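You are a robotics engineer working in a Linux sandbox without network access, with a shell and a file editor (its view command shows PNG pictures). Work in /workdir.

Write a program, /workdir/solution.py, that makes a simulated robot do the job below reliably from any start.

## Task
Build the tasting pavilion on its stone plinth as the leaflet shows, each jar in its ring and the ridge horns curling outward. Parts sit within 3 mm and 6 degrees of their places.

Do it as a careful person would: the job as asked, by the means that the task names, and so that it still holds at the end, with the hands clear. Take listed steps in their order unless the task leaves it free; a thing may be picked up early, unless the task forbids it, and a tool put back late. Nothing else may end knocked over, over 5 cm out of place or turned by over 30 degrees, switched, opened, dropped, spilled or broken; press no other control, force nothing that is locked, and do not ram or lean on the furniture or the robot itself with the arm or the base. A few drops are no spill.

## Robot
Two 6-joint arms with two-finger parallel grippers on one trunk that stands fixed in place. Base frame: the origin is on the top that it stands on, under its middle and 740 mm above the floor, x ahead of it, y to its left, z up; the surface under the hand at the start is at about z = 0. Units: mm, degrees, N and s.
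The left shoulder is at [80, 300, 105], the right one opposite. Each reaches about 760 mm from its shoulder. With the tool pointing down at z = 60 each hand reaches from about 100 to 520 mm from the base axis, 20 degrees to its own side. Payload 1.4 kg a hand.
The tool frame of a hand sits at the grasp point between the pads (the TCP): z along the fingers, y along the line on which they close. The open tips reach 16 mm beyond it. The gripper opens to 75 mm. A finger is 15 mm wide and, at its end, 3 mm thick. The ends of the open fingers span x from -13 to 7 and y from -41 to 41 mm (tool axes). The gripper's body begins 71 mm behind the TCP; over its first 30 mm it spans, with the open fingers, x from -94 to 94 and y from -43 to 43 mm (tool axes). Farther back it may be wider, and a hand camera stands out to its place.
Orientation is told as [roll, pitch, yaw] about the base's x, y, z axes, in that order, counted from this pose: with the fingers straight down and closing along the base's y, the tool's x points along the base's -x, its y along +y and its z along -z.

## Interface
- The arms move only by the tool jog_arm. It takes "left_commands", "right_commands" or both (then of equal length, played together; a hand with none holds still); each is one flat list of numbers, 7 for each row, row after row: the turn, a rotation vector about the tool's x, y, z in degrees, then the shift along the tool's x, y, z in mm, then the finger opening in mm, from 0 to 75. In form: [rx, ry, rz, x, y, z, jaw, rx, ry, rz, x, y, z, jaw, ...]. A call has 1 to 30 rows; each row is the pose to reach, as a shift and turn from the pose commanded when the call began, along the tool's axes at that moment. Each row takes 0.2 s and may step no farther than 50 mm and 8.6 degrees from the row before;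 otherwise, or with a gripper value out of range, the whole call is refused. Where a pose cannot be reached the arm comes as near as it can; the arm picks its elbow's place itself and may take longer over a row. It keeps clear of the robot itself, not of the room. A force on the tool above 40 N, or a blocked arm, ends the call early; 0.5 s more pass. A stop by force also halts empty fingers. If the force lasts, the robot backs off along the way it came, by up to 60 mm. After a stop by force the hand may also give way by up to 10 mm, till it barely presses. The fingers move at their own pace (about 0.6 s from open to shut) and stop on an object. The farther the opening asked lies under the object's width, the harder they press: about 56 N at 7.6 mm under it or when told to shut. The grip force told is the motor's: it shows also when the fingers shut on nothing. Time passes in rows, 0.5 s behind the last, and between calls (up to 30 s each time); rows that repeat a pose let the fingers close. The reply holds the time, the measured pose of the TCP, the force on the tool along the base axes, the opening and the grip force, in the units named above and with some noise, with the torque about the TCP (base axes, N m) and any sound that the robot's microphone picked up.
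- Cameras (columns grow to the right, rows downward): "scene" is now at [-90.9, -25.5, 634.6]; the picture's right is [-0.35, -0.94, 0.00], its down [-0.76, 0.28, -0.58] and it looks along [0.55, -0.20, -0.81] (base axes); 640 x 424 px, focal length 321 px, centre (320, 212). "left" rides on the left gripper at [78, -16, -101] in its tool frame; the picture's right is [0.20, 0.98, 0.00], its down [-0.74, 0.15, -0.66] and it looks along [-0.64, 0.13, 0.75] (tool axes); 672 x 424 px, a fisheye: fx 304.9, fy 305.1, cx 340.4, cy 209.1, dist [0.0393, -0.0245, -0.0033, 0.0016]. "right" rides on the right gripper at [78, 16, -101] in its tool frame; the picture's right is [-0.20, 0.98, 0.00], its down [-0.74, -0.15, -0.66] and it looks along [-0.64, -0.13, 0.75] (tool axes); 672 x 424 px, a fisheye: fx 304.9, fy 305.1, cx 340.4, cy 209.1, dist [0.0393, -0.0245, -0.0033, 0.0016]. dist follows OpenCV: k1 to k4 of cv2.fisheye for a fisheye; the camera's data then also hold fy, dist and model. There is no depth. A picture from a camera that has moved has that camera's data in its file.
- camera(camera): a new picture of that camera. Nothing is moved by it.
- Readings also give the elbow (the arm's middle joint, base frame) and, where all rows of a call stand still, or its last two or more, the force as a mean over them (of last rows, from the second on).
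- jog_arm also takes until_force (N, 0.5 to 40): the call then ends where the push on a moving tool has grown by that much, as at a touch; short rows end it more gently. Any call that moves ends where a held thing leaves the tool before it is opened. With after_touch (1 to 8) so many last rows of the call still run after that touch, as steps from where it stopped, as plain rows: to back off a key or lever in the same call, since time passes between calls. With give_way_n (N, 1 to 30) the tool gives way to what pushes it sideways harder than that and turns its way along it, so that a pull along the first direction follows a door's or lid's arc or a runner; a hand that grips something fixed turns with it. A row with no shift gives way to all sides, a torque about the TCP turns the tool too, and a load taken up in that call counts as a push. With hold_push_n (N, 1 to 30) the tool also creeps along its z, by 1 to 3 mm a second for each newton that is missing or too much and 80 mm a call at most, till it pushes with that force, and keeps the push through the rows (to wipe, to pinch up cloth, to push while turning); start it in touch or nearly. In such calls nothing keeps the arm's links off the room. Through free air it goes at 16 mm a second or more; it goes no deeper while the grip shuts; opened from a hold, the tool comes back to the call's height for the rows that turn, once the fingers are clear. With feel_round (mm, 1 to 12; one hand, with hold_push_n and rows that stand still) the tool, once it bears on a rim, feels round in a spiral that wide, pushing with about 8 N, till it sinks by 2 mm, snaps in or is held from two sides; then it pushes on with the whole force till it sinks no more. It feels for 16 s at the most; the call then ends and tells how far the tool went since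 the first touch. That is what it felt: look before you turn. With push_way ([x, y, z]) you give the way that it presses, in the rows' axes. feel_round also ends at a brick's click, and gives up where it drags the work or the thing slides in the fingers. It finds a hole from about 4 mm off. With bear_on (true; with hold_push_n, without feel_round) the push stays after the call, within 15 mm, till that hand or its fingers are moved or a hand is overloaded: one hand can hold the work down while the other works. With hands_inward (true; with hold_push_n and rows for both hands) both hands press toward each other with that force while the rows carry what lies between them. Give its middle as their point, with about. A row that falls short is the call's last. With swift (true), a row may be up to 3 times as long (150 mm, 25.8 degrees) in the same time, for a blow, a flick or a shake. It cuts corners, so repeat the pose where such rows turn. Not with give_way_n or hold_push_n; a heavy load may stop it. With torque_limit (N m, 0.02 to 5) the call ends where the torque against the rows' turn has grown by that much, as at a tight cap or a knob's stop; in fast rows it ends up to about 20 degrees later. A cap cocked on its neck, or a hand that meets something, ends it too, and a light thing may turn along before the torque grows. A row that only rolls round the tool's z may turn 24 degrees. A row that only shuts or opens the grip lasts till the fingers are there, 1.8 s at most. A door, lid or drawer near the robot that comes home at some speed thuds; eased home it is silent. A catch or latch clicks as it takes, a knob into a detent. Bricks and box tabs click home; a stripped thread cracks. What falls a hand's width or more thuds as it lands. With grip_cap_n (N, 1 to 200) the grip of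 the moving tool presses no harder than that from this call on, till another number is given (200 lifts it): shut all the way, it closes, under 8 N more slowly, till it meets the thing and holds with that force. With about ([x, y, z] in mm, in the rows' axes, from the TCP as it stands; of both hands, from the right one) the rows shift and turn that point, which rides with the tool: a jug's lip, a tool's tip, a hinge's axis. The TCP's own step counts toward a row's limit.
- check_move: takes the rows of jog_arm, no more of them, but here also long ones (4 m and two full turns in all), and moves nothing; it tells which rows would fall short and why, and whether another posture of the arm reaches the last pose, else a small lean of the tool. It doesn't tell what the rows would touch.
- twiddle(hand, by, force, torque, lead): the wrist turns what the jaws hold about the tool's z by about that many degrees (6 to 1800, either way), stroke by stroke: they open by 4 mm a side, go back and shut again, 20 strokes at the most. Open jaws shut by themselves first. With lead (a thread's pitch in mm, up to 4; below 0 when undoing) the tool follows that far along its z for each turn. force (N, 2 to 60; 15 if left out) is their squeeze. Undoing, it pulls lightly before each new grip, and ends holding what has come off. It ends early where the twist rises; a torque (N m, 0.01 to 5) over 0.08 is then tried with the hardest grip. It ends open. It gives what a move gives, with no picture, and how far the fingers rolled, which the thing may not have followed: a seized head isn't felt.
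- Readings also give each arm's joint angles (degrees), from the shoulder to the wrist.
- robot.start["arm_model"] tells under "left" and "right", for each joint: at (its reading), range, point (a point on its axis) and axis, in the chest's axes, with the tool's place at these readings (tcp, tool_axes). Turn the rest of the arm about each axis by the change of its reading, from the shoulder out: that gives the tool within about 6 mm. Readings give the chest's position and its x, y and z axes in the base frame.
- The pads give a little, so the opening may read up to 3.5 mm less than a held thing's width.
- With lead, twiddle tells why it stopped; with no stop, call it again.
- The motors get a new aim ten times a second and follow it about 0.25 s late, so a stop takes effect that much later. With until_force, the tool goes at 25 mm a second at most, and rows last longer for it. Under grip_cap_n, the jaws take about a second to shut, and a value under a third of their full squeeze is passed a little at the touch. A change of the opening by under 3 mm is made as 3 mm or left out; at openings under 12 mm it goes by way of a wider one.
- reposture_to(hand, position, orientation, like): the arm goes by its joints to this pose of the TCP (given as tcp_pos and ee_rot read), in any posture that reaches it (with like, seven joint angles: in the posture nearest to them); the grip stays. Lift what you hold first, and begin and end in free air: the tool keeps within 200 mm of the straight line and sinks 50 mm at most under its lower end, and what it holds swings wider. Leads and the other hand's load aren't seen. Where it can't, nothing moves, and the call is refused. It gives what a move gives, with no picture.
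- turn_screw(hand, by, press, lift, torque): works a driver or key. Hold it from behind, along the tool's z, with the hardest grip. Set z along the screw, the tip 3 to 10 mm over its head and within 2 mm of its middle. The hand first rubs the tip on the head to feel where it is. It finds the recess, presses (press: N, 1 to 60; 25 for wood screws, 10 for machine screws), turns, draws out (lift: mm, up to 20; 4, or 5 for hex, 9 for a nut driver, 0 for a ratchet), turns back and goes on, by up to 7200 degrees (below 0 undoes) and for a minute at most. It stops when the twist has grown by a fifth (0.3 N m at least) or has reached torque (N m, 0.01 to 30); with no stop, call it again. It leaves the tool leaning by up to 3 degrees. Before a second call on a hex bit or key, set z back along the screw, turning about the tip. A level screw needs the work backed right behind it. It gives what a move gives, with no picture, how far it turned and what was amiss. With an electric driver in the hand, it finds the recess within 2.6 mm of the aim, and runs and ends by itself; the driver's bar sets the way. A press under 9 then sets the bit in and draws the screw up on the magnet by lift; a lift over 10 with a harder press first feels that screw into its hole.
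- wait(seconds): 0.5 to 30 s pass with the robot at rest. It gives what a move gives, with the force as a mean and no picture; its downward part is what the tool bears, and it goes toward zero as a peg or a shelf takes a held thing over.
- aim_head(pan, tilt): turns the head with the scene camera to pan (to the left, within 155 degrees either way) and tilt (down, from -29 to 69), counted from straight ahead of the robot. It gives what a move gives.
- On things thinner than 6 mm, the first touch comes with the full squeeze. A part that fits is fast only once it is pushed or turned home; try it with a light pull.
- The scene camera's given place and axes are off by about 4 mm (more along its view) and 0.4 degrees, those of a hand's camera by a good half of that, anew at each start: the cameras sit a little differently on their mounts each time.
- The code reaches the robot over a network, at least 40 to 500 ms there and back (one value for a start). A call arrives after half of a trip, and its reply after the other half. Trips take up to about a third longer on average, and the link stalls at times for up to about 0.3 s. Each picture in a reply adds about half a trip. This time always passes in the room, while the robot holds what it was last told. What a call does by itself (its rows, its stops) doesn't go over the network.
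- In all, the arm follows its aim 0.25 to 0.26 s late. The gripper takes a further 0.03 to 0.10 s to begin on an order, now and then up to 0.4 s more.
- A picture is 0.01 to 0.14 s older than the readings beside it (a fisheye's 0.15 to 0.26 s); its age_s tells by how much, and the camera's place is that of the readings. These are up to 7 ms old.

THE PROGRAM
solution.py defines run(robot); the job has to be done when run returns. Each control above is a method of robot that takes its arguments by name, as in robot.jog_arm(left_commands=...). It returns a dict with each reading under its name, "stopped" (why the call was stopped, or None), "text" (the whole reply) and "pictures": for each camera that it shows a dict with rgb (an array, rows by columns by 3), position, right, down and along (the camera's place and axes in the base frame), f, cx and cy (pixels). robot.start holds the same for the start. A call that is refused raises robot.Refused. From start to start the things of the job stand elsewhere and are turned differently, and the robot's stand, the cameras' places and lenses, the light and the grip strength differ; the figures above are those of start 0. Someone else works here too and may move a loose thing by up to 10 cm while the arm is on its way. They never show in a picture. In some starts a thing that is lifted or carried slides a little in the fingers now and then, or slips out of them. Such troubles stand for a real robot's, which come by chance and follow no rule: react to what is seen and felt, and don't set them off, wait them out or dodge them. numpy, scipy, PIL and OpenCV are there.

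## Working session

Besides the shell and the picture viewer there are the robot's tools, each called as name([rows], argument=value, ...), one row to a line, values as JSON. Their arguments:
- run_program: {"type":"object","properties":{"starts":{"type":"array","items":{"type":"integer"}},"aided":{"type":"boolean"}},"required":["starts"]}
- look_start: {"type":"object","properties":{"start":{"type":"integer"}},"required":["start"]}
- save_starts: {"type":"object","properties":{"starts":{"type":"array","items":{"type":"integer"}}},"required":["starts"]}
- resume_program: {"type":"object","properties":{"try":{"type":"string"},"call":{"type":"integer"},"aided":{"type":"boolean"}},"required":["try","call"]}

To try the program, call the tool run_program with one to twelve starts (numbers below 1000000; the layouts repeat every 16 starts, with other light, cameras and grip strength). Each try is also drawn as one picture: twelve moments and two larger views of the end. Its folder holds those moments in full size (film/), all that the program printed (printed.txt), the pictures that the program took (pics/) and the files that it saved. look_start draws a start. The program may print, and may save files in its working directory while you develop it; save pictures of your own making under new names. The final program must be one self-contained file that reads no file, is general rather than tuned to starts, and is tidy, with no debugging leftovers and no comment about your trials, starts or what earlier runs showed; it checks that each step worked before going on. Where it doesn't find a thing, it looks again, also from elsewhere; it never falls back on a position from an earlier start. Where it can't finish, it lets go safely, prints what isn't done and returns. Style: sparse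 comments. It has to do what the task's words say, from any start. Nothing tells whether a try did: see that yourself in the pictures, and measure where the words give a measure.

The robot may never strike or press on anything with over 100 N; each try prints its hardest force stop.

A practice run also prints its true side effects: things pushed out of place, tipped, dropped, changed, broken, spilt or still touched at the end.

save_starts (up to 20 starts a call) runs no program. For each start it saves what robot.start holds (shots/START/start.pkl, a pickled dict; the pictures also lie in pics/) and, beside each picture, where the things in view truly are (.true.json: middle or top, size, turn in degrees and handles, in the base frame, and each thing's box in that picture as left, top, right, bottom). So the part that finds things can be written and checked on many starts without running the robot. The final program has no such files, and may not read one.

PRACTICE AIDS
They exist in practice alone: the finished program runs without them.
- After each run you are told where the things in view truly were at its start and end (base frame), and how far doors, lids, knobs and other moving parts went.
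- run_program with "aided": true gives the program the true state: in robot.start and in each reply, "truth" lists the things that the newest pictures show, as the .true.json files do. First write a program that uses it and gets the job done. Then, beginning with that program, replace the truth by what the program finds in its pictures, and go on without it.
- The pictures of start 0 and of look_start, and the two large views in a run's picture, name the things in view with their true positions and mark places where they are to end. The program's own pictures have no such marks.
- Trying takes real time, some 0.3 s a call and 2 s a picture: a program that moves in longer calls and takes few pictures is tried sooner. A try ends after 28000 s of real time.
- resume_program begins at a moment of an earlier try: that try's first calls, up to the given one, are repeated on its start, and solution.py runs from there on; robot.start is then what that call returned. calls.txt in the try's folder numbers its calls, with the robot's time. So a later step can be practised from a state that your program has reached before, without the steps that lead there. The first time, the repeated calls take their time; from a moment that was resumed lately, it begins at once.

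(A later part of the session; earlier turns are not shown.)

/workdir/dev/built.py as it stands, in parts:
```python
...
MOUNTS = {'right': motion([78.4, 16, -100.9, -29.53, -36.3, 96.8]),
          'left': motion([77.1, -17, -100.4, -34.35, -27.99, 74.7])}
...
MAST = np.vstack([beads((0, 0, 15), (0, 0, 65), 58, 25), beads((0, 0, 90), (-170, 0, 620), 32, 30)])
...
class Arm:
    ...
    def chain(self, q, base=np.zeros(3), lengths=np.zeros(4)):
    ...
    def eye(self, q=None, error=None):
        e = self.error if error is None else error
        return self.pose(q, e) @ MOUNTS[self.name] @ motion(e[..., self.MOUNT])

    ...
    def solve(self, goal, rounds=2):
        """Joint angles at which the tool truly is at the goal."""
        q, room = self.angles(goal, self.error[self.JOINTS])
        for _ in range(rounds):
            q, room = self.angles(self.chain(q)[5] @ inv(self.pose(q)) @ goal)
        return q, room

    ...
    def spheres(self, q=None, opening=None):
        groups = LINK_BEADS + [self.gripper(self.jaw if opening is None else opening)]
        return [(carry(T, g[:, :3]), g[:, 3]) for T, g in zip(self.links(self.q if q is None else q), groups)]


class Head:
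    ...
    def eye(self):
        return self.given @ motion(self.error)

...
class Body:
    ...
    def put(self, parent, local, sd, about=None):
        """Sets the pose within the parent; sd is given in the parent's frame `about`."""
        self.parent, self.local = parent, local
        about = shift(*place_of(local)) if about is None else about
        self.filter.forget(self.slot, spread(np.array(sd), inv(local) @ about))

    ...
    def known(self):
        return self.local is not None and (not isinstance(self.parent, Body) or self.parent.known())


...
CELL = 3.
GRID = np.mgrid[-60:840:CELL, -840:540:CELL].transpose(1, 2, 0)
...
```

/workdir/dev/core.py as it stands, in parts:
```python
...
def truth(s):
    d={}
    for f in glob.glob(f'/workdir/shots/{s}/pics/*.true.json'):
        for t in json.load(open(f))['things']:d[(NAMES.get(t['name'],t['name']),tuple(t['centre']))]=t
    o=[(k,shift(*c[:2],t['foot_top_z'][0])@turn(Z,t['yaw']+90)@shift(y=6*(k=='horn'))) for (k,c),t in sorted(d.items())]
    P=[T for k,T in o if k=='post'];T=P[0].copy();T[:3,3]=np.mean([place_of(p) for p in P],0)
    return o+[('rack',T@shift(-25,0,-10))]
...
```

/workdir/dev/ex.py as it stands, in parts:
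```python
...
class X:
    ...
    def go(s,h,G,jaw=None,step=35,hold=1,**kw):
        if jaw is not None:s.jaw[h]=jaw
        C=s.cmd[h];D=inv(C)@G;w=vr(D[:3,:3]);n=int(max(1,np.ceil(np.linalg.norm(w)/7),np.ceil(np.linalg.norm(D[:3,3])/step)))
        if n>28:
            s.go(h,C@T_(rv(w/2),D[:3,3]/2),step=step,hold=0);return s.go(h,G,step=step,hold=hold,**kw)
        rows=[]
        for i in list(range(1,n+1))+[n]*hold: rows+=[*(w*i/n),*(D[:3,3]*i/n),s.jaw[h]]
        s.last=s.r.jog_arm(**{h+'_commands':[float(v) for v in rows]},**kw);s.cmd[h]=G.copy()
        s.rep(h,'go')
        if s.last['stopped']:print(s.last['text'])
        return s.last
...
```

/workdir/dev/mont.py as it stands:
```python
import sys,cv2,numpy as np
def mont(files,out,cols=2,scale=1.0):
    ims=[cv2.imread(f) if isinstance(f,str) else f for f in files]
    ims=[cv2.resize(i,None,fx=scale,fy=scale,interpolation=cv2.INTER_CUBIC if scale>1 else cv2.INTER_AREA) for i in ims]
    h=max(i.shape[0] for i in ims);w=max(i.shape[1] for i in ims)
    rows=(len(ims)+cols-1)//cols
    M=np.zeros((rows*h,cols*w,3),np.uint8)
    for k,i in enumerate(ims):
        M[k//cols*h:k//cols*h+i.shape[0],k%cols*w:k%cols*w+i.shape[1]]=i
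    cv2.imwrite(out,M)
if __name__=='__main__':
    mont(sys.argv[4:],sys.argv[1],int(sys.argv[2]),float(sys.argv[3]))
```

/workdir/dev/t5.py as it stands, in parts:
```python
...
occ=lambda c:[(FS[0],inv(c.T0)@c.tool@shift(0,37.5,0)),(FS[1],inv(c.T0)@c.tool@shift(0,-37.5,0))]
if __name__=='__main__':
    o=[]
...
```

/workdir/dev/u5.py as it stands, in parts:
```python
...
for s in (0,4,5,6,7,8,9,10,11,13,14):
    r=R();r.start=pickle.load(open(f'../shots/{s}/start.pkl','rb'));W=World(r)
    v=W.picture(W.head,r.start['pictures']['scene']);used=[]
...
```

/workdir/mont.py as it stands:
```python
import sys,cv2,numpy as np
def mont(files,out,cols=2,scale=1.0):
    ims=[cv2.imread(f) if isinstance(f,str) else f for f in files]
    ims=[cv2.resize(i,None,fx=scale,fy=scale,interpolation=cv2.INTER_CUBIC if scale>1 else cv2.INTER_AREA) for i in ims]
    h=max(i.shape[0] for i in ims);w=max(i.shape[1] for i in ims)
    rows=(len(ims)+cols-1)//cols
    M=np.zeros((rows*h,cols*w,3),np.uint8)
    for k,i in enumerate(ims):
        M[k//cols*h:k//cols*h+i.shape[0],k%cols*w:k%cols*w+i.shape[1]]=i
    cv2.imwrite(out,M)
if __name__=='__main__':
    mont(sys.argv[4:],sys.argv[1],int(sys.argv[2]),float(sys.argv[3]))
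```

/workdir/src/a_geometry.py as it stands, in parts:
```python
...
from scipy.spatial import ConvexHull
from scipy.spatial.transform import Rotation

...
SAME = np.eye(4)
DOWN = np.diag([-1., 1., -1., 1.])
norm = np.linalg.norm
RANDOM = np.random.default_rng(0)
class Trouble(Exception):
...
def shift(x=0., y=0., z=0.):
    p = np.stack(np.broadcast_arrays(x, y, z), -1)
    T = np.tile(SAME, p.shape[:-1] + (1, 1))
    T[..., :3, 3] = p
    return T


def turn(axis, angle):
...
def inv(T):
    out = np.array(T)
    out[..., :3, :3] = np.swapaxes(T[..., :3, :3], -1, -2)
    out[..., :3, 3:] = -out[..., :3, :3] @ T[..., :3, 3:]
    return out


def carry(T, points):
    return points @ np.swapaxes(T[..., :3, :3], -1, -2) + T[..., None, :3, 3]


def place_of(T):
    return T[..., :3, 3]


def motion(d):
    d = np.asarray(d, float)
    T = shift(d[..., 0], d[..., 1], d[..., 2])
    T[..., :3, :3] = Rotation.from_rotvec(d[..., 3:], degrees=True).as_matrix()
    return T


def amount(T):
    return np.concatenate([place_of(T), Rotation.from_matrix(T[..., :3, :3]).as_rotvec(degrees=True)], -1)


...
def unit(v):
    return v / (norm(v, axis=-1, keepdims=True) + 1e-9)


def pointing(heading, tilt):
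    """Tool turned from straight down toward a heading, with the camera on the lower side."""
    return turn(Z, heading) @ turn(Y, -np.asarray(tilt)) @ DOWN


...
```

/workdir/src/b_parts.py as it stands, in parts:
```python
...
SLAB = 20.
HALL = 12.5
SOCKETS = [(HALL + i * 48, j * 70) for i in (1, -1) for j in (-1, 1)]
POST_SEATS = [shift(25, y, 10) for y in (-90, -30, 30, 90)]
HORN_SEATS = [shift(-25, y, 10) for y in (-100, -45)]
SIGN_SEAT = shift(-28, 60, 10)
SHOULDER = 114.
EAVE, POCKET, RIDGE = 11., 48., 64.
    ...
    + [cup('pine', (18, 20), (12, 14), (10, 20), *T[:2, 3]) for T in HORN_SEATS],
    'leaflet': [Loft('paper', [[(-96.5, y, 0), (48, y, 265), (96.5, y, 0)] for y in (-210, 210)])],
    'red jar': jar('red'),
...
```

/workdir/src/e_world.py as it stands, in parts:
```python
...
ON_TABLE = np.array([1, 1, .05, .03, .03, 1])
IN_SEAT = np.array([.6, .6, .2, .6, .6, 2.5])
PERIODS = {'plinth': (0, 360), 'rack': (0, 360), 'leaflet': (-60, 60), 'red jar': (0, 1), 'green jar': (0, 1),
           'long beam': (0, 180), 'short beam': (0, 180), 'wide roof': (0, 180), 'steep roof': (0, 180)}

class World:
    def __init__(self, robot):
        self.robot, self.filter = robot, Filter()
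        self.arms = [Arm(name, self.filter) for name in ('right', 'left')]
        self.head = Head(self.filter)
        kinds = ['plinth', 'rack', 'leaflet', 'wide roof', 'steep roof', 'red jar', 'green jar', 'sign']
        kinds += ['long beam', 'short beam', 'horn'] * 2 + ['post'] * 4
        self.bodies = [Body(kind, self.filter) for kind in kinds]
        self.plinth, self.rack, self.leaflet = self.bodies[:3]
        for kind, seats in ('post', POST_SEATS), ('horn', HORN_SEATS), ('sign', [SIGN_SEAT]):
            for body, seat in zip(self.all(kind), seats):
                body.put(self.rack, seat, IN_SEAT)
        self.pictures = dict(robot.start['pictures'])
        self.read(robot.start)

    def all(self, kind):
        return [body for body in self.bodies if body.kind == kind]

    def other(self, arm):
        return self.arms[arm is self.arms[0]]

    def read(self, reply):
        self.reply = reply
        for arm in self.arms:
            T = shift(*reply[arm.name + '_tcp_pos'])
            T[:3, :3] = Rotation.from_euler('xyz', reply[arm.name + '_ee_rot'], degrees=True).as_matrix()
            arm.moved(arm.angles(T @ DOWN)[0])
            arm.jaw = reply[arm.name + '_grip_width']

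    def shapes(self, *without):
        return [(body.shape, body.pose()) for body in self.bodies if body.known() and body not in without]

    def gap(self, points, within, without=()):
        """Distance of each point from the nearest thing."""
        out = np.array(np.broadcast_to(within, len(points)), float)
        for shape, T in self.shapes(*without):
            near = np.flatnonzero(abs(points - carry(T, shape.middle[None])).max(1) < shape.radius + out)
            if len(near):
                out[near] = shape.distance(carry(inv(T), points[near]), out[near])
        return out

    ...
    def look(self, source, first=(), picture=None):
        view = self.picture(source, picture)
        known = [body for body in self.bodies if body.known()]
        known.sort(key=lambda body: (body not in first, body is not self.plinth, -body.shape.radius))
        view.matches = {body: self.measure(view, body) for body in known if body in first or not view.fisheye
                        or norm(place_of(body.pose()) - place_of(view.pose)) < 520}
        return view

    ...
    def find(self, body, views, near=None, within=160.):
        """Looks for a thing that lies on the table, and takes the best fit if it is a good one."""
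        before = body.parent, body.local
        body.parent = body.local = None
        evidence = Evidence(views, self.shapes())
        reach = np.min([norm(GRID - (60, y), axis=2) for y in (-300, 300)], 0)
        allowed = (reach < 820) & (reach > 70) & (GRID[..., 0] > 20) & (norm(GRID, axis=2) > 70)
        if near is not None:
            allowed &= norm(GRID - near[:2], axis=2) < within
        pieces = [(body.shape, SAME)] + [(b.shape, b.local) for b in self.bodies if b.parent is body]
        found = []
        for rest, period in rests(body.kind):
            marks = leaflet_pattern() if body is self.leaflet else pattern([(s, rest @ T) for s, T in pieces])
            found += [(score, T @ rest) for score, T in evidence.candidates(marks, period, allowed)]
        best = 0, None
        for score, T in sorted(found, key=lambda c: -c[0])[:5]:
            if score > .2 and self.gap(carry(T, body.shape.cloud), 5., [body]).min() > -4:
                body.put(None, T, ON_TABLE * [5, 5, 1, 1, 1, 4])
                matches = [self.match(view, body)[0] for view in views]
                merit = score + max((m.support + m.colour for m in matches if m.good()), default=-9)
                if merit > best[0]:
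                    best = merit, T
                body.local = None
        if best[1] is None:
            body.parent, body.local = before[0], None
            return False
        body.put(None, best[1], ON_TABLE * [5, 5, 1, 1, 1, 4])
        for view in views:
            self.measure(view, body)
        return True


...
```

View /workdir/v/a.png

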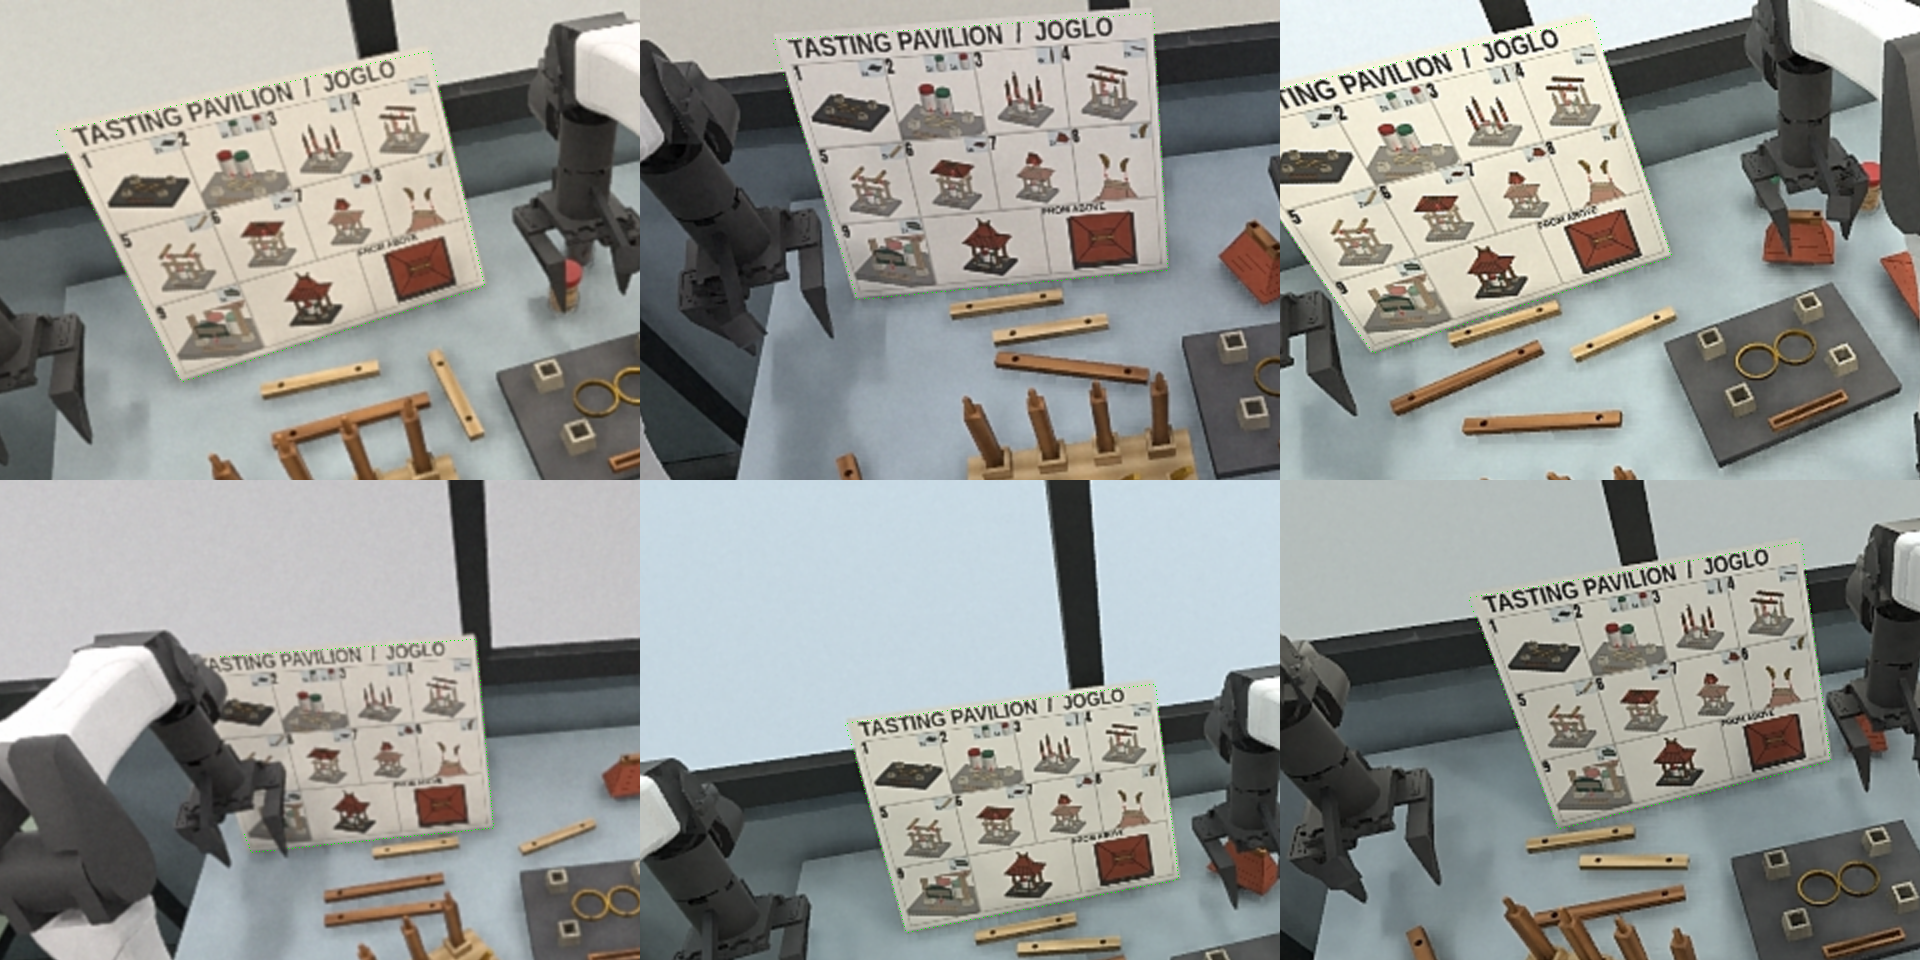

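```bash
cd /workdir/src
python - <<'E'
s=open('b_parts.py').read()
s=s.replace("[(-96.5, y, 0), (48, y, 265), (96.5, y, 0)]","[(-96.5, y, 0), (42, y, 265), (96.5, y, 0)]")
s+='''class Grip:
    """A pose of the tool on a part, told by where the middle of the fingertips goes."""

    def __init__(self, pad, heading, tilt, width, gap, cost, cant=0.):
        self.pose = shift(*pad) @ turn(X, cant) @ pointing(heading, tilt) @ shift(2, 0, -8)
        self.width, self.opening, self.cost = width, min(width + 2 * gap, 75.), cost


def above(floor, tilt):
    """Height of the fingertips' middle at which their lowest corner just clears a floor."""
    return floor + 2 + 8 * np.cos(np.radians(tilt)) + (9 if tilt > 0 else 11) * abs(np.sin(np.radians(tilt)))


def beam_grips(offsets):
    return [Grip((0, y, above(0, tilt)), 90, tilt, 18, 8, abs(y) / 30 + abs(tilt - 12) / 14)
            for y in offsets for tilt in (-20, -10, 0, 10, 20, 28, 35)]


JAR_GRIPS = [Grip((0, 0, 50), 0, tilt, 44, 5, abs(tilt - 25) / 15) for tilt in (0, 15, 25, 35, 45, 52)]
GRIPS = {
    'red jar': JAR_GRIPS,
    'green jar': JAR_GRIPS,
    'post': [Grip((3 * np.sin(np.radians(tilt)), 0, z), 0, tilt, 16, 9, abs(tilt - 35) / 15 + abs(z - 85) / 20)
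             for z in (72, 85, 100) for tilt in (10, 22, 35, 45, 55, 65)],
    'long beam': beam_grips((-70, -50, -25, 0, 25, 50, 70)),
    'short beam': beam_grips((-45, -22, 0, 22, 45)),
    'wide roof': [Grip((0, 39.2, above(49, tilt)), heading, tilt, 14, 8, abs(tilt - 24) / 10)
                  for heading in (0, 180) for tilt in (20, 24, 28)]
    + [Grip((0, 0, above(46, tilt)), 90, tilt, 50, 8, abs(tilt - 10) / 15) for tilt in (0, 15, 28, 38)],
    'steep roof': [Grip((0, 0, above(60, tilt)), 0, tilt, 65, 5, abs(tilt - 35) / 20) for tilt in (20, 35, 42, 50)]
    + [Grip((0, 0, above(59, tilt)), 90, tilt, 16, 9, abs(tilt - 15) / 20) for tilt in (0, 15, 30, 45, 58)],
    'horn': [Grip((0, -3, above(13, tilt)), heading, tilt, 8, 8, abs(tilt - 15) / 20)
             for heading in (90, -90) for tilt in (0, 15, 30, 42)],
    'sign': [Grip((0, y, above(24, tilt)), 90, tilt, 5, 7, abs(tilt - 10) / 20 + abs(y) / 25)
             for y in (-20, 0, 20) for tilt in (-15, 0, 15, 28, 40)],
}
# How often a part fits onto itself in a full turn, and how far it may be tipped while it is carried.
FOLDS = {'red jar': 24, 'green jar': 24, 'post': 4, 'horn': 1}
TIPPING = {'red jar': 35, 'green jar': 35, 'wide roof': 30}


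class Seat:
    """A place for a part, left by lifting it by `depth`. It may lean toward the robot on the way.

    With a `drop` it is let go that far above its place, still leaning, and slides home by itself.
    """

    def __init__(self, parent, local, depth, leans=(0,), drop=0.):
        self.parent, self.local, self.depth, self.leans, self.drop = parent, local, depth, leans, drop

    def pose(self):
        return self.parent.pose() @ self.local if self.parent else self.local

    def way(self, lean, heights):
        """Poses of the part at these heights above where it is let go."""
        heights, T = np.asarray(heights, float), self.pose()
        if self.drop:
            return T @ shift(z=self.drop) @ turn(Y, -lean) @ shift(z=heights)
        axes = (self.parent.pose() if self.parent else SAME) * (1, 1, 1, 0) + shift(*place_of(T)) * (0, 0, 0, 1)
        return axes @ shift(z=heights) @ turn(Y, -lean * np.clip(heights / self.depth, 0, 1)) @ inv(axes) @ T


'''
open('b_parts.py','w').write(s)
s=open('e_world.py').read()
s=s.replace('''        best = 0, None
        for score, T in sorted''','''        if body is self.leaflet:
            if found[0][0] > .45:
                body.put(None, found[0][1], ON_TABLE)
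            return body.known()
        best = 0, None
        for score, T in sorted''')
s=s.replace("known = [body for body in self.bodies if body.known()]\n","known = [body for body in self.bodies if body.known() and body is not self.leaflet]\n")
s=s.replace("        before = body.parent, body.local\n","")
s=s.replace("            body.parent, body.local = before[0], None\n","")
s=s.replace("'leaflet': (-60, 60)","'leaflet': (-45, 45)")
open('e_world.py','w').write(s)
E
cat > f_plan.py <<'E'
# ---------------------------------------------------------------- planning

MARGIN = 16.
HOVER = 4.


def between(a, b, step):
    count = max(1, int(np.ceil(abs(b - a).max() / step)))
    return a + (b - a) * np.arange(1, count + 1)[:, None] / count


class Hold:
    """One way for an arm to have a part at a seat; `grip` is the tool's pose in the seat's frame."""

    def __init__(self, arm, number, grip, fold, seat, lean, cost):
        self.arm, self.number, self.grip, self.fold = arm, number, grip, fold
        self.seat, self.lean, self.cost = seat, lean, cost
        self.exit, self.checked = None, None

    def tool(self, heights=0.):
        return self.seat.way(self.lean, heights) @ self.fold @ self.grip.pose


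class Planner:
    def __init__(self, world):
        self.world = world

    def clearance(self, arm, q, opening, without=(), load=None, within=MARGIN + 8):
        """Least distance from everything at each row of joint angles; load is (shape, pose in the tool)."""
        world, q = self.world, np.atleast_2d(q)
        column, upper, *groups = arm.spheres(q, opening)
        if load:
            groups.append((carry(arm.pose(q) @ load[1], load[0].cloud), np.zeros(len(load[0].cloud))))
        centres = np.concatenate([c for c, _ in groups + [upper]], 1)
        radii = np.concatenate([r for _, r in groups + [upper]])
        out = np.minimum(centres[..., 2], world.wall() - centres[..., 0]) - radii
        gaps = world.gap(centres.reshape(-1, 3), np.tile(radii + within, len(q)), (*without, arm.held))
        out = np.minimum(out, gaps.reshape(out.shape) - radii).min(1)
        few = np.flatnonzero((radii > 14) | (np.arange(len(radii)) % 5 == 0))
        centres, radii = centres[:, few], radii[few]
        others = [(MAST[:, :3], MAST[:, 3])] + world.other(arm).spheres()
        points, sizes = (np.concatenate(part) for part in zip(*others))
        some = (sizes > 14) | (np.arange(len(sizes)) % 12 == 0)
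        apart = cdist(centres.reshape(-1, 3), points[some]) - sizes[some]
        out = np.minimum(out, (apart.min(1).reshape(len(q), -1) - radii).min(1) - 12)
        hand = slice(np.searchsorted(few, len(groups[0][1])), np.searchsorted(few, sum(len(r) for _, r in groups)))
        for points, sizes in column, upper:
            apart = norm(centres[:, hand, None] - points[:, None], axis=3) - sizes - radii[hand, None]
            out = np.minimum(out, apart.min((1, 2)) - 4)
        return np.minimum(out, within)

    def path(self, arm, goal, opening, margin=MARGIN):
        """Joint angles that lead to the goal; the margin shrinks near ends that lie close to something."""
        body = arm.held
        load = body and (body.shape, body.local)
        ends = np.array([arm.q, goal])
        tips, tight = place_of(arm.pose(ends)), self.clearance(arm, ends, opening, load=load)
        upright = np.cos(np.radians(TIPPING.get(body.kind, 180))) if body else -1
        if body:
            upright = min(upright, (arm.pose(ends) @ body.local)[:, 2, 2].min() - .05)

        def free(q):
            for part in (q[::4], q) if len(q) > 8 else (q,):
                T = arm.pose(part)
                away = cdist(place_of(T), tips)
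                need = np.minimum((np.minimum(tight - .5, tight * .7) + .15 * away).min(1), margin)
                if body and (T @ body.local)[:, 2, 2].min() < upright:
                    return False
                if (self.clearance(arm, part, opening, load=load, within=margin + 1) < need).any():
                    return False
            return True

        def joined(a, b):
            return free(between(a, b, 1.3))

        if joined(*ends):
            return list(ends)
        trees = [[[end]] for end in ends]
        for tree in trees:
            T = arm.pose(tree[0][0])
            for back, up, tilt in (0, 40, 0), (0, 110, 15), (45, 15, 0), (30, 70, 20):
                wrist = place_of(T @ shift(-44, 0, -166)) - (60, 300 * arm.side, 0)
                raised = motion([0, 0, up, *(tilt * unit(np.array([wrist[1], -wrist[0], 0])))])
                q, room = arm.solve(shift(*place_of(T)) @ raised @ shift(*-place_of(T)) @ T @ shift(z=-back))
                if room > 1 and joined(tree[0][0], q):
                    tree.append(tree[0] + [q])
        for a, b in itertools.product(*trees):
            if joined(a[-1], b[-1]):
                return self.shorten(a + b[::-1], joined)
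        for attempt in range(500):
            q = ends[0] + (ends[1] - ends[0]) * RANDOM.random() + RANDOM.normal((0, -12, -6, 0, 0, 0), 20)
            q = q.clip(*(arm.limits + (6, -6)).T).clip((-999, -45, 35, -99, 35, -999), (999, 99, 999, 99, 145, 999))
            if not free(q[None]):
                continue
            links = []
            for tree in trees:
                for branch in sorted(tree, key=lambda b: norm(b[-1] - q))[:2]:
                    if joined(branch[-1], q):
                        tree.append(branch + [q])
                        links.append(tree[-1])
                        break
            if len(links) == 2:
                return self.shorten(links[0] + links[1][-2::-1], joined)
        raise Trouble('no free path')

    @staticmethod
    def shorten(path, joined):
        out, i = [path[0]], 0
        while i < len(path) - 1:
            i = next(j for j in range(len(path) - 1, i, -1) if j == i + 1 or joined(path[i], path[j]))
            out.append(path[i])
        return out

    def holds(self, body, seats):
        """All holds that the joints can reach, cheapest first. `check` tells whether there is room."""
        grips, count = GRIPS[body.kind], FOLDS.get(body.kind, 2)
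        folds = turn(Z, np.arange(count) * 360 / count)
        ways = [(seat, lean) for seat in seats for lean in seat.leans]
        poses = np.array([seat.way(lean, [0, seat.depth + HOVER]) for seat, lean in ways])
        tools = poses[:, None, None] @ folds[:, None, None] @ np.array([g.pose for g in grips])[:, None]
        out = []
        for arm in self.world.arms:
            q, room = arm.angles(tools, arm.error[arm.JOINTS])
            room = room.min(-1)
            awkward = (abs(q[..., 0, 4] - 90) + abs(q[..., 0, 5]) / 3) / 60
            for i, k, j in zip(*np.nonzero(room > 1.5)):
                seat, lean = ways[i]
                cost = grips[j].cost + 12 / room[i, k, j] + lean / 3 + awkward[i, k, j]
                out.append(Hold(arm, j, grips[j], folds[k], seat, lean, cost))
        return sorted(out, key=lambda hold: hold.cost)

    def check(self, body, hold):
        """Whether the hand has room at the seat and a way to come and go. Tight places cost extra."""
        if hold.checked is None:
            saved = body.parent, body.local
            body.parent, body.local = None, hold.seat.pose()
            try:
                hold.checked = self.has_room(body, hold)
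            finally:
                body.parent, body.local = saved
        return hold.checked

    def has_room(self, body, hold):
        arm, opening = hold.arm, hold.grip.opening
        tools = hold.tool(np.linspace(0, hold.seat.depth + HOVER, 3))
        q, room = arm.solve(tools)
        if room.min() < 1 or self.clearance(arm, q, opening, [body], within=3.).min() < 1:
            return False
        slack = self.clearance(arm, q[0], opening, [body], within=12., fingers=False)[0]
        up = tools[0, 2, :3]
        best = 0
        for way in -np.eye(3)[2], unit(up - np.eye(3)[2]), up, unit(up * up[2] - np.eye(3)[2]):
            lengths = np.arange(6, 55, 6)
            q, room = arm.solve(tools[0] @ shift(*np.outer(way, lengths)))
            gaps = self.clearance(arm, q, opening, [body] if hold.seat.drop else (), within=MARGIN)
            usable = np.cumprod((room > 1) & (gaps > 1.2)) * (np.minimum(gaps, 8) + lengths / 20) * (lengths > 15)
            if usable.max() > best + .3:
                best, hold.exit = usable.max(), way * lengths[usable.argmax()]
            if best > 10:
                break
        hold.cost += 8 / max(slack, .5) + max(0, 9 - best) / 2
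        return best > 5

    def usable(self, body, holds, count=3):
        """The cheapest hold with room, or None."""
        good = list(itertools.islice((hold for hold in holds[:40] if self.check(body, hold)), count))
        return min(good, key=lambda hold: hold.cost, default=None)

    @staticmethod
    def grouped(holds, key):
        out = {}
        for hold in holds:
            out.setdefault(key(hold), []).append(hold)
        return out

    def route(self, body, here, goals, avoid=()):
        """The cheapest list of legs (take, give) to one of the goals, straight or by way of a stop."""
        def way(hold):
            return hold.arm, hold.number

        takes, gives = (self.grouped(self.holds(body, seats), way) for seats in ([here], goals))
        takes = {key: holds for key, holds in takes.items() if key not in avoid}
        best = np.inf, None
        for key in sorted(takes.keys() & gives.keys(), key=lambda key: takes[key][0].cost + gives[key][0].cost):
            if takes[key][0].cost + gives[key][0].cost + 2 > best[0]:
                break
            take = self.usable(body, takes[key])
            give = take and self.usable(body, gives[key])
            if give and take.cost + give.cost < best[0]:
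                best = take.cost + give.cost, [(take, give)]
        if best[0] < 17:
            return best[1]
        takes, gives = ({key: hold for key, holds in side.items() if (hold := self.usable(body, holds, 1))}
                        for side in (takes, gives))
        options = []
        for holds in self.grouped(self.holds(body, self.stops(body)), lambda hold: hold.seat).values():
            into, onward = (sorted((h for h in holds if way(h) in side), key=lambda h: h.cost + side[way(h)].cost)
                            for side in (takes, gives))
            if into and onward:
                cost = into[0].cost + takes[way(into[0])].cost + onward[0].cost + gives[way(onward[0])].cost
                options.append((cost, into, onward))
        for cost, into, onward in sorted(options, key=lambda option: option[0])[:40]:
            down = self.usable(body, into[:5], 1)
            up = down and self.usable(body, onward[:5], 1)
            if up:
                legs = [(takes[way(down)], down), (up, gives[way(up)])]
                best = min(best, (sum(a.cost + b.cost for a, b in legs) + 3, legs), key=lambda option: option[0])
            if cost + 8 > best[0]:
                break
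        if best[1] is None:
            raise Trouble(f'no way to bring the {body.kind} to its place')
        return best[1]

    def stops(self, body):
        """Places where a part can wait for another grip."""
        world = self.world
        seats = {'post': (POST_SEATS, 20, 2), 'horn': (HORN_SEATS, 10, 2), 'sign': ([SIGN_SEAT], 8, 1)}
        if body.kind in seats:
            places, depth, turns = seats[body.kind]
            taken = [place_of(b.local) for b in world.bodies if b.parent is world.rack and b is not body]
            return [Seat(world.rack, T @ turn(Z, 180 * k), depth) for T in places for k in range(turns)
                    if all(norm(place_of(T) - p) > 10 for p in taken)]
        yaws = [0] if body.kind in FOLDS else range(0, 180, 15)
        poses = np.array([shift(x, y) @ turn(Z, yaw)
                          for x in range(140, 600, 40) for y in range(-600, 240, 40) for yaw in yaws])
        outline = carry(poses, body.shape.cloud[body.shape.cloud[:, 2] < 25][::3])
        gaps = world.gap(outline.reshape(-1, 3), 22., [body]).reshape(len(poses), -1).min(1)
        bases = cdist(outline.reshape(-1, 3), [(60, y, 0) for y in (-380, -300, -220, 220, 300)] + [(0, 0, 0)])
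        ok = (gaps > 20) & (bases.reshape(len(poses), -1).min(1) > 75) & world.on_table(outline).all(1)
        return [Seat(None, T, 12) for T in RANDOM.permutation(poses[ok])[:500]]

    def vantages(self, arm, point, distances, headings=range(-180, 180, 15), tilts=range(0, 100, 12)):
        """Joint angles, with the eye's pose, from which the hand's camera sees a point clear of the fingers."""
        sight = unit(MOUNTS[arm.name][:3, :3] @ (0, -.2, 1))
        T = np.array([shift(*point) @ pointing(h, t) @ shift(*-(place_of(MOUNTS[arm.name]) + d * sight))
                      for d in distances for h in headings for t in tilts])
        q, room = arm.solve(T)
        return q[room > 7], (T @ MOUNTS[arm.name])[room > 7]


E
python - <<'E'
s=open('a_geometry.py').read()
s=s.replace("from scipy.spatial.transform","from scipy.spatial.distance import cdist\nfrom scipy.spatial.transform")
open('a_geometry.py','w').write(s)
s=open('f_plan.py').read()
s=s.replace("load=None, within=MARGIN + 8):","load=None, within=MARGIN + 8, fingers=True):")
s=s.replace("""        if load:
            groups.append""","""        if not fingers:
            groups[-1] = groups[-1][0][:, -len(arm.hand):], groups[-1][1][-len(arm.hand):]
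        if load:
            groups.append""")
open('f_plan.py','w').write(s)
s=open('e_world.py').read()
s=s.replace('''    def gap(self''','''    def wall(self):
        """Nothing is known of the room behind the farthest thing, so the arms stay short of it."""
        return max([600.] + [carry(T, shape.corners)[:, 0].max() + (0 if shape is self.leaflet.shape else 80)
                             for shape, T in self.shapes(*(arm.held for arm in self.arms))])

    def on_table(self, points):
        cells = ((points[..., :2] - GRID[0, 0]) / CELL).astype(int).clip(0, np.array(GRID.shape[:2]) - 1)
        return self.table[cells[..., 0], cells[..., 1]]

    def gap(self''')
s=s.replace("        self.pictures = dict(robot.start['pictures'])\n","        self.table = np.ones(GRID.shape[:2], bool)\n")
open('e_world.py','w').write(s)
E
cat > g_act.py <<'E'
# ---------------------------------------------------------------- moving

PARK = np.array([-95., -15, 70, 75, 90, 0])


def goals(world, kind, body=None):
    plinth = world.plinth
    top = SLAB + SHOULDER
    if kind in ('red jar', 'green jar'):
        return [Seat(plinth, shift(HALL, 27 if kind == 'red jar' else -27, SLAB), 7)]
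    if kind == 'post':
        return [Seat(plinth, shift(x, y, SLAB), 22) for x, y in SOCKETS]
    if kind == 'long beam':
        return [Seat(plinth, shift(HALL + x, 0, top), 24.5, (0, 2, 4, 6)) for x in (48, -48)]
    if kind == 'short beam':
        return [Seat(plinth, shift(HALL, y, top + 12) @ turn(Z, 90), 12.5) for y in (-70, 70)]
    if kind == 'wide roof':
        return [Seat(plinth, shift(HALL, 0, top + 24 - EAVE), EAVE + 1)]
    if kind == 'steep roof':
        return [Seat(world.all('wide roof')[0], shift(z=POCKET), 13)]
    if kind == 'horn':
        return [Seat(world.all('steep roof')[0], turn(Z, a) @ shift(0, -24, RIDGE), 10) for a in (0, 180)]
    return [Seat(plinth, shift(-82.5, 0, SLAB), 5.5, (10, 12, 14, 16, 18), 4.5)]


def seat_of(body):
    depth = {'post': 20, 'horn': 10, 'sign': 8}[body.kind] if body.parent else 14
    return Seat(body.parent, body.local, depth)


class Hands:
    def __init__(self, world):
        self.world, self.robot, self.plan = world, world.robot, Planner(world)

    def sync(self, arm):
        """Ties the robot's own command to the present pose, from which the rows are counted."""
        T = arm.chain(arm.q)[5]
        angles = Rotation.from_matrix((T @ DOWN)[:3, :3]).as_euler('xyz', degrees=True)
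        arm.aim = arm.q
        self.world.read(self.robot.reposture_to(hand=arm.name, position=place_of(T).tolist(),
                                                orientation=angles.tolist()))

    def jog(self, arm, rows, **options):
        for k in range(0, len(rows), 20):
            part = np.array(rows[k:k + 20])
            steps = amount(inv(arm.chain(arm.aim)[5]) @ arm.chain(part)[5])
            commands = np.c_[steps[:, 3:], steps[:, :3], np.full(len(part), arm.opening)].ravel().tolist()
            reply = self.robot.jog_arm(**{arm.name + '_commands': commands}, **options)
            arm.aim = part[-1]
            self.world.read(reply)
            if reply['stopped']:
                arm.aim = arm.q
                raise Trouble(str(reply['stopped']))

    def follow(self, arm, path, step=32.):
        """Runs through joint angles, slower where things are near and with a halt at each corner."""
        rows, load = [], arm.held and (arm.held.shape, arm.held.local)
        for a, b in zip([arm.aim] + path[1:], path[1:]):
            q = np.vstack([a, between(a, b, .5)])
            T = arm.chain(q)[5]
            moves = amount(inv(T[:-1]) @ T[1:])
            gaps = np.repeat(self.plan.clearance(arm, q[::4], arm.jaw, load=load, within=30.), 4)[:len(moves)]
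            pace = np.maximum(norm(moves[:, :3], axis=1), norm(moves[:, 3:], axis=1) * 4.5)
            time = np.r_[0, np.cumsum(pace / np.clip(gaps * 1.1, 7, step) + 1e-6)]
            count = int(np.ceil(time[-1]))
            shares = np.interp(np.arange(1, count + 1) * time[-1] / count, time, np.linspace(0, 1, len(q)))
            rows += list(a + (b - a) * shares[:, None]) + [b]
        self.jog(arm, rows)

    def go(self, arm, q):
        self.follow(arm, self.plan.path(arm, q, max(arm.jaw, arm.opening)))

    def park(self, arm):
        q = PARK * (-arm.side, 1, 1, 1, 1, 1)
        if abs(arm.q - q).max() > 3:
            self.go(arm, q)

    def grip(self, arm, opening, rows=4):
        arm.opening = float(opening)
        self.jog(arm, [arm.aim] * rows)


E
cd ../dev; cat > u6.py <<'E'
from core import *
class R:pass
LEAF={0:(651,0,2),1:(655,-25,0),2:(655,60,0),3:(600,-20,0),4:(648,75,-4),5:(666,72,0),6:(617,168,0),7:(663,-30,-2),8:(648,-54,1),9:(600,45,2),10:(660,69,0),11:(485,132,-2),12:(660,60,0),13:(657,-45,0),14:(609,117,0),15:(660,60,0)}
def setup(s):
    r=R();r.start=pickle.load(open(f'../shots/{s}/start.pkl','rb'));W=World(r);used=[]
    for k,T in truth(s):
        b=[b for b in W.all(k) if b not in used][0];used.append(b)
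        if not b.parent:b.put(None,T,ON_TABLE)
    if s in(6,11):W.plinth.put(None,shift(307,-200) if s==6 else shift(257,-250),ON_TABLE)
    W.leaflet.put(None,shift(*LEAF[s][:2])@turn(Z,LEAF[s][2]),ON_TABLE)
    W.table[:]=(GRID[...,1]<300)&(GRID[...,1]>-720)&(GRID[...,0]<680)
    for a in W.arms:a.q=PARK*(-a.side,1,1,1,1,1)
    return W
def desc(h):
    g=h.grip.pose;return f'{h.arm.name[0]}#{h.number} c{h.cost:.1f}'+(f' l{h.lean}' if h.lean else '')
if __name__=='__main__':
  for s in map(int,sys.argv[1:]):
    W=setup(s);P=Planner(W);out=[];t0=time.time()
    for kind in('red jar','green jar','post','long beam','short beam','wide roof','steep roof','horn','sign'):
        todo=W.all(kind);G=goals(W,kind)
        for b,g in zip(todo,G):
            t=time.time()
            try:
                legs=P.route(b,seat_of(b),[g]);out.append(f'{kind}: '+' | '.join(desc(a)+'>'+desc(c) for a,c in legs)+f' ({time.time()-t:.0f}s)'*(time.time()-t>2))
            except Trouble as e:out.append(f'{kind}: FAIL')
            b.put(g.parent,g.local,IN_SEAT)
    print(s,round(time.time()-t0),'; '.join(out),flush=True)
E
(python u6.py 0 1 2 3 4 5 6 7 > /tmp/a.txt 2>&1 &  OMP_NUM_THREADS=1 python u6.py 8 9 10 11 12 13 14 15 >/tmp/b.txt 2>&1; wait; cat /tmp/a.txt /tmp/b.txt)
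```

```text
0 1 red jar: r#2 c1.0>r#2 c1.0; green jar: r#2 c1.1>r#2 c1.2; post: r#8 c1.7>r#8 c1.2; post: r#8 c1.6>r#8 c1.2; post: r#8 c1.5>r#8 c1.4; post: r#8 c1.4>r#8 c1.4; long beam: r#24 c1.4>r#24 c5.9 l6; long beam: r#24 c1.8>r#24 c8.1 l6; short beam: r#17 c1.3>r#17 c2.4; short beam: r#19 c3.0>r#19 c2.5; wide roof: r#4 c1.5>r#4 c1.9; steep roof: r#2 c1.3>r#2 c1.7; horn: FAIL; horn: FAIL; sign: FAIL
1 2 red jar: r#2 c2.1>r#2 c1.0; green jar: r#4 c2.6>r#4 c2.7; post: r#8 c1.5>r#8 c1.0; post: r#8 c1.6>r#8 c1.3; post: r#14 c2.5>r#14 c2.4; post: r#8 c1.6>r#8 c1.5; long beam: r#24 c1.5>r#24 c5.3 l6; long beam: r#24 c2.0>r#24 c5.7 l6; short beam: r#13 c3.9>r#13 c3.5; short beam: l#18 c2.1>l#18 c1.5 | r#17 c1.4>r#17 c2.6; wide roof: r#4 c2.0>r#4 c1.8; steep roof: r#1 c0.9>r#1 c2.2; horn: FAIL; horn: FAIL; sign: FAIL
2 2 red jar: r#2 c1.5>r#2 c1.0; green jar: r#2 c1.0>r#2 c0.9; post: r#8 c1.6>r#8 c1.0; post: r#8 c1.5>r#8 c1.4; post: r#8 c1.4>r#8 c1.4; post: l#8 c1.6>l#8 c1.4; long beam: r#24 c2.0>r#24 c4.9 l4; long beam: r#25 c2.6>r#25 c4.4; short beam: r#17 c1.4>r#17 c2.2; short beam: l#17 c1.4>l#17 c1.3 | r#18 c1.5>r#18 c2.4; wide roof: r#4 c1.6>r#4 c2.0; steep roof: r#2 c2.3>r#2 c2.3; horn: FAIL; horn: FAIL; sign: FAIL
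3 1 red jar: r#2 c1.0>r#2 c1.3; green jar: r#2 c1.0>r#2 c1.5; post: r#8 c1.5>r#8 c1.2; post: r#8 c1.7>r#8 c1.2; post: r#8 c1.6>r#8 c3.4; post: l#8 c1.2>l#8 c1.9; long beam: r#17 c3.1>r#17 c7.6 l6; long beam: r#46 c4.3>r#46 c9.1 l6; short beam: r#17 c1.6>r#17 c2.6; short beam: r#17 c1.9>r#17 c2.6; wide roof: r#4 c1.9>r#4 c2.4; steep roof: r#2 c1.2>r#2 c2.0; horn: FAIL; horn: FAIL; sign: FAIL
4 4 red jar: r#4 c2.5>r#4 c2.5; green jar: r#2 c1.2>r#2 c1.1; post: r#8 c1.6>r#8 c1.0; post: r#8 c1.5>r#8 c1.3; post: r#14 c2.2>r#14 c2.4; post: r#8 c1.3>r#8 c1.5; long beam: l#24 c1.5>l#24 c1.2 | r#24 c1.2>r#24 c5.3 l6; long beam: r#24 c1.5>r#24 c5.7 l6; short beam: r#18 c2.7>r#18 c1.9; short beam: l#18 c2.6>l#18 c1.6 | r#17 c1.2>r#17 c2.6; wide roof: r#1 c2.0>r#1 c2.1; steep roof: r#1 c2.6>r#1 c2.2; horn: FAIL; horn: FAIL; sign: FAIL
5 2 red jar: r#2 c1.1>r#2 c1.0; green jar: r#3 c2.2>r#3 c1.7; post: r#8 c0.9>r#8 c1.0; post: r#8 c0.9>r#8 c1.4; post: r#8 c0.9>r#8 c1.4; post: l#8 c1.6>l#8 c1.4; long beam: r#25 c1.8>r#25 c4.9 l4; long beam: l#20 c4.5>l#20 c4.4; short beam: r#17 c2.1>r#17 c2.2; short beam: l#19 c3.7>l#19 c2.2 | r#17 c1.8>r#17 c3.0; wide roof: r#4 c1.6>r#4 c2.0; steep roof: r#5 c2.1>r#5 c2.1 | r#2 c1.3>r#2 c2.3; horn: FAIL; horn: FAIL; sign: FAIL
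6 1 red jar: r#2 c3.3>r#2 c1.0; green jar: r#2 c1.1>r#2 c0.9; post: r#8 c1.3>r#8 c1.0; post: r#8 c1.5>r#8 c1.4; post: r#8 c1.6>r#8 c1.4; post: r#8 c1.8>r#8 c1.7; long beam: r#25 c2.8>r#25 c4.9 l4; long beam: l#20 c4.4>l#20 c4.4; short beam: r#17 c2.2>r#17 c2.2; short beam: r#6 c5.7>r#6 c5.0; wide roof: r#4 c1.8>r#4 c2.0; steep roof: r#2 c1.3>r#2 c2.3; horn: FAIL; horn: FAIL; sign: FAIL
7 1 red jar: r#3 c1.7>r#3 c1.8; green jar: r#2 c1.0>r#2 c1.2; post: r#8 c1.7>r#8 c1.2; post: r#8 c1.6>r#8 c1.2; post: r#8 c1.5>r#8 c1.4; post: r#8 c1.5>r#8 c1.4; long beam: r#24 c1.6>r#24 c5.9 l6; long beam: r#24 c1.8>r#24 c8.1 l6; short beam: r#18 c2.2>r#18 c2.1; short beam: r#13 c4.6>r#13 c3.8; wide roof: r#4 c1.2>r#4 c1.9; steep roof: r#1 c1.8>r#1 c2.0; horn: FAIL; horn: FAIL; sign: FAIL
8 2 red jar: r#2 c1.1>r#2 c1.0; green jar: r#2 c1.0>r#2 c0.9; post: r#8 c0.9>r#8 c1.0; post: r#8 c0.9>r#8 c1.4; post: r#8 c0.9>r#8 c1.4; post: l#8 c0.9>l#8 c1.4; long beam: l#6 c5.8>l#6 c8.4 l6; long beam: r#25 c2.1>r#25 c4.4; short beam: r#18 c2.2>r#18 c2.0; short beam: r#6 c8.2>r#6 c5.0; wide roof: r#4 c1.5>r#4 c2.0; steep roof: r#6 c3.3>r#6 c2.8 | r#2 c1.7>r#2 c2.3; horn: FAIL; horn: FAIL; sign: FAIL
9 1 red jar: r#2 c1.0>r#2 c1.0; green jar: r#2 c1.0>r#2 c1.0; post: r#8 c0.9>r#8 c1.1; post: r#8 c0.9>r#8 c1.5; post: r#7 c2.0>r#7 c3.0; post: l#8 c1.2>l#8 c1.3; long beam: r#25 c1.9>r#25 c4.4 l2; long beam: r#25 c2.3>r#25 c4.8 l2; short beam: r#19 c2.9>r#19 c2.5; short beam: r#13 c5.3>r#13 c4.3; wide roof: r#4 c1.6>r#4 c2.5; steep roof: r#2 c2.4>r#2 c3.0; horn: FAIL; horn: FAIL; sign: FAIL
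10 1 red jar: r#2 c0.9>r#2 c1.0; green jar: r#3 c2.1>r#3 c1.8; post: r#8 c1.4>r#8 c1.2; post: r#8 c1.4>r#8 c1.5; post: r#8 c1.8>r#8 c1.4; post: l#8 c1.1>l#8 c1.4; long beam: r#20 c4.2>r#20 c5.7; long beam: l#27 c3.6>l#27 c3.2; short beam: r#6 c5.1>r#6 c4.7; short beam: l#20 c3.3>l#20 c4.6; wide roof: r#4 c1.7>r#4 c2.2; steep roof: r#5 c3.0>r#5 c4.2 | r#2 c1.3>r#2 c2.6; horn: FAIL; horn: FAIL; sign: FAIL
11 2 red jar: r#2 c1.0>r#2 c1.1; green jar: r#2 c1.0>r#2 c1.6; post: r#8 c1.5>r#8 c1.0; post: r#8 c1.4>r#8 c1.4; post: l#10 c3.7>l#10 c2.9; post: l#8 c1.6>l#8 c1.3; long beam: r#24 c3.1>r#24 c5.2 l6; long beam: r#31 c2.4>r#31 c7.2 l6; short beam: r#19 c2.7>r#19 c2.5; short beam: r#18 c1.7>r#18 c2.4; wide roof: r#4 c1.3>r#4 c2.2; steep roof: r#5 c2.1>r#5 c2.1 | r#2 c1.4>r#2 c2.4; horn: FAIL; horn: FAIL; sign: FAIL
12 4 red jar: r#2 c1.0>r#2 c1.0; green jar: r#2 c1.0>r#2 c0.9; post: r#8 c1.2>r#8 c1.0; post: r#8 c1.1>r#8 c1.4; post: r#8 c1.1>r#8 c1.4; post: l#8 c1.4>l#8 c1.4; long beam: l#24 c1.3>l#24 c1.4 | r#24 c1.2>r#24 c4.9 l4; long beam: r#25 c2.2>r#25 c4.4; short beam: l#17 c2.1>l#17 c1.2 | r#17 c1.4>r#17 c2.2; short beam: l#27 c6.0>l#27 c3.4 | r#17 c1.6>r#17 c3.0; wide roof: r#4 c2.2>r#4 c2.0; steep roof: r#3 c2.4>r#3 c2.4; horn: FAIL; horn: FAIL; sign: FAIL
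13 2 red jar: r#2 c1.0>r#2 c1.0; green jar: r#3 c1.7>r#3 c2.0; post: r#8 c1.6>r#8 c1.2; post: r#8 c1.5>r#8 c1.2; post: r#8 c1.4>r#8 c1.4; post: r#8 c1.4>r#8 c1.4; long beam: r#24 c1.2>r#24 c5.9 l6; long beam: r#24 c1.5>r#24 c8.1 l6; short beam: l#17 c1.4>l#17 c1.2 | r#17 c1.2>r#17 c2.4; short beam: r#17 c1.9>r#17 c2.4; wide roof: r#4 c1.2>r#4 c1.9; steep roof: r#3 c2.7>r#3 c1.9; horn: FAIL; horn: FAIL; sign: FAIL
14 1 red jar: r#2 c1.0>r#2 c1.0; green jar: r#2 c1.0>r#2 c1.0; post: r#8 c1.3>r#8 c1.1; post: r#8 c1.3>r#8 c1.5; post: l#9 c2.4>l#9 c2.2; post: l#8 c1.4>l#8 c1.3; long beam: r#9 c4.4>r#9 c7.7 l6; long beam: l#27 c3.6>l#27 c3.5; short beam: r#17 c1.6>r#17 c2.5; short beam: r#13 c4.6>r#13 c4.3; wide roof: r#4 c1.1>r#4 c2.5; steep roof: r#2 c2.5>r#2 c3.0; horn: FAIL; horn: FAIL; sign: FAIL
15 1 red jar: r#2 c1.0>r#2 c1.0; green jar: r#2 c1.0>r#2 c0.9; post: r#8 c1.4>r#8 c1.0; post: r#8 c1.4>r#8 c1.4; post: r#8 c1.8>r#8 c1.4; post: l#8 c1.0>l#8 c1.4; long beam: r#24 c1.2>r#24 c4.9 l4; long beam: l#20 c5.5>l#20 c4.4; short beam: r#18 c2.6>r#18 c2.0; short beam: r#19 c3.4>r#19 c2.8; wide roof: r#4 c1.3>r#4 c2.0; steep roof: FAIL; horn: FAIL; horn: FAIL; sign: FAIL
```

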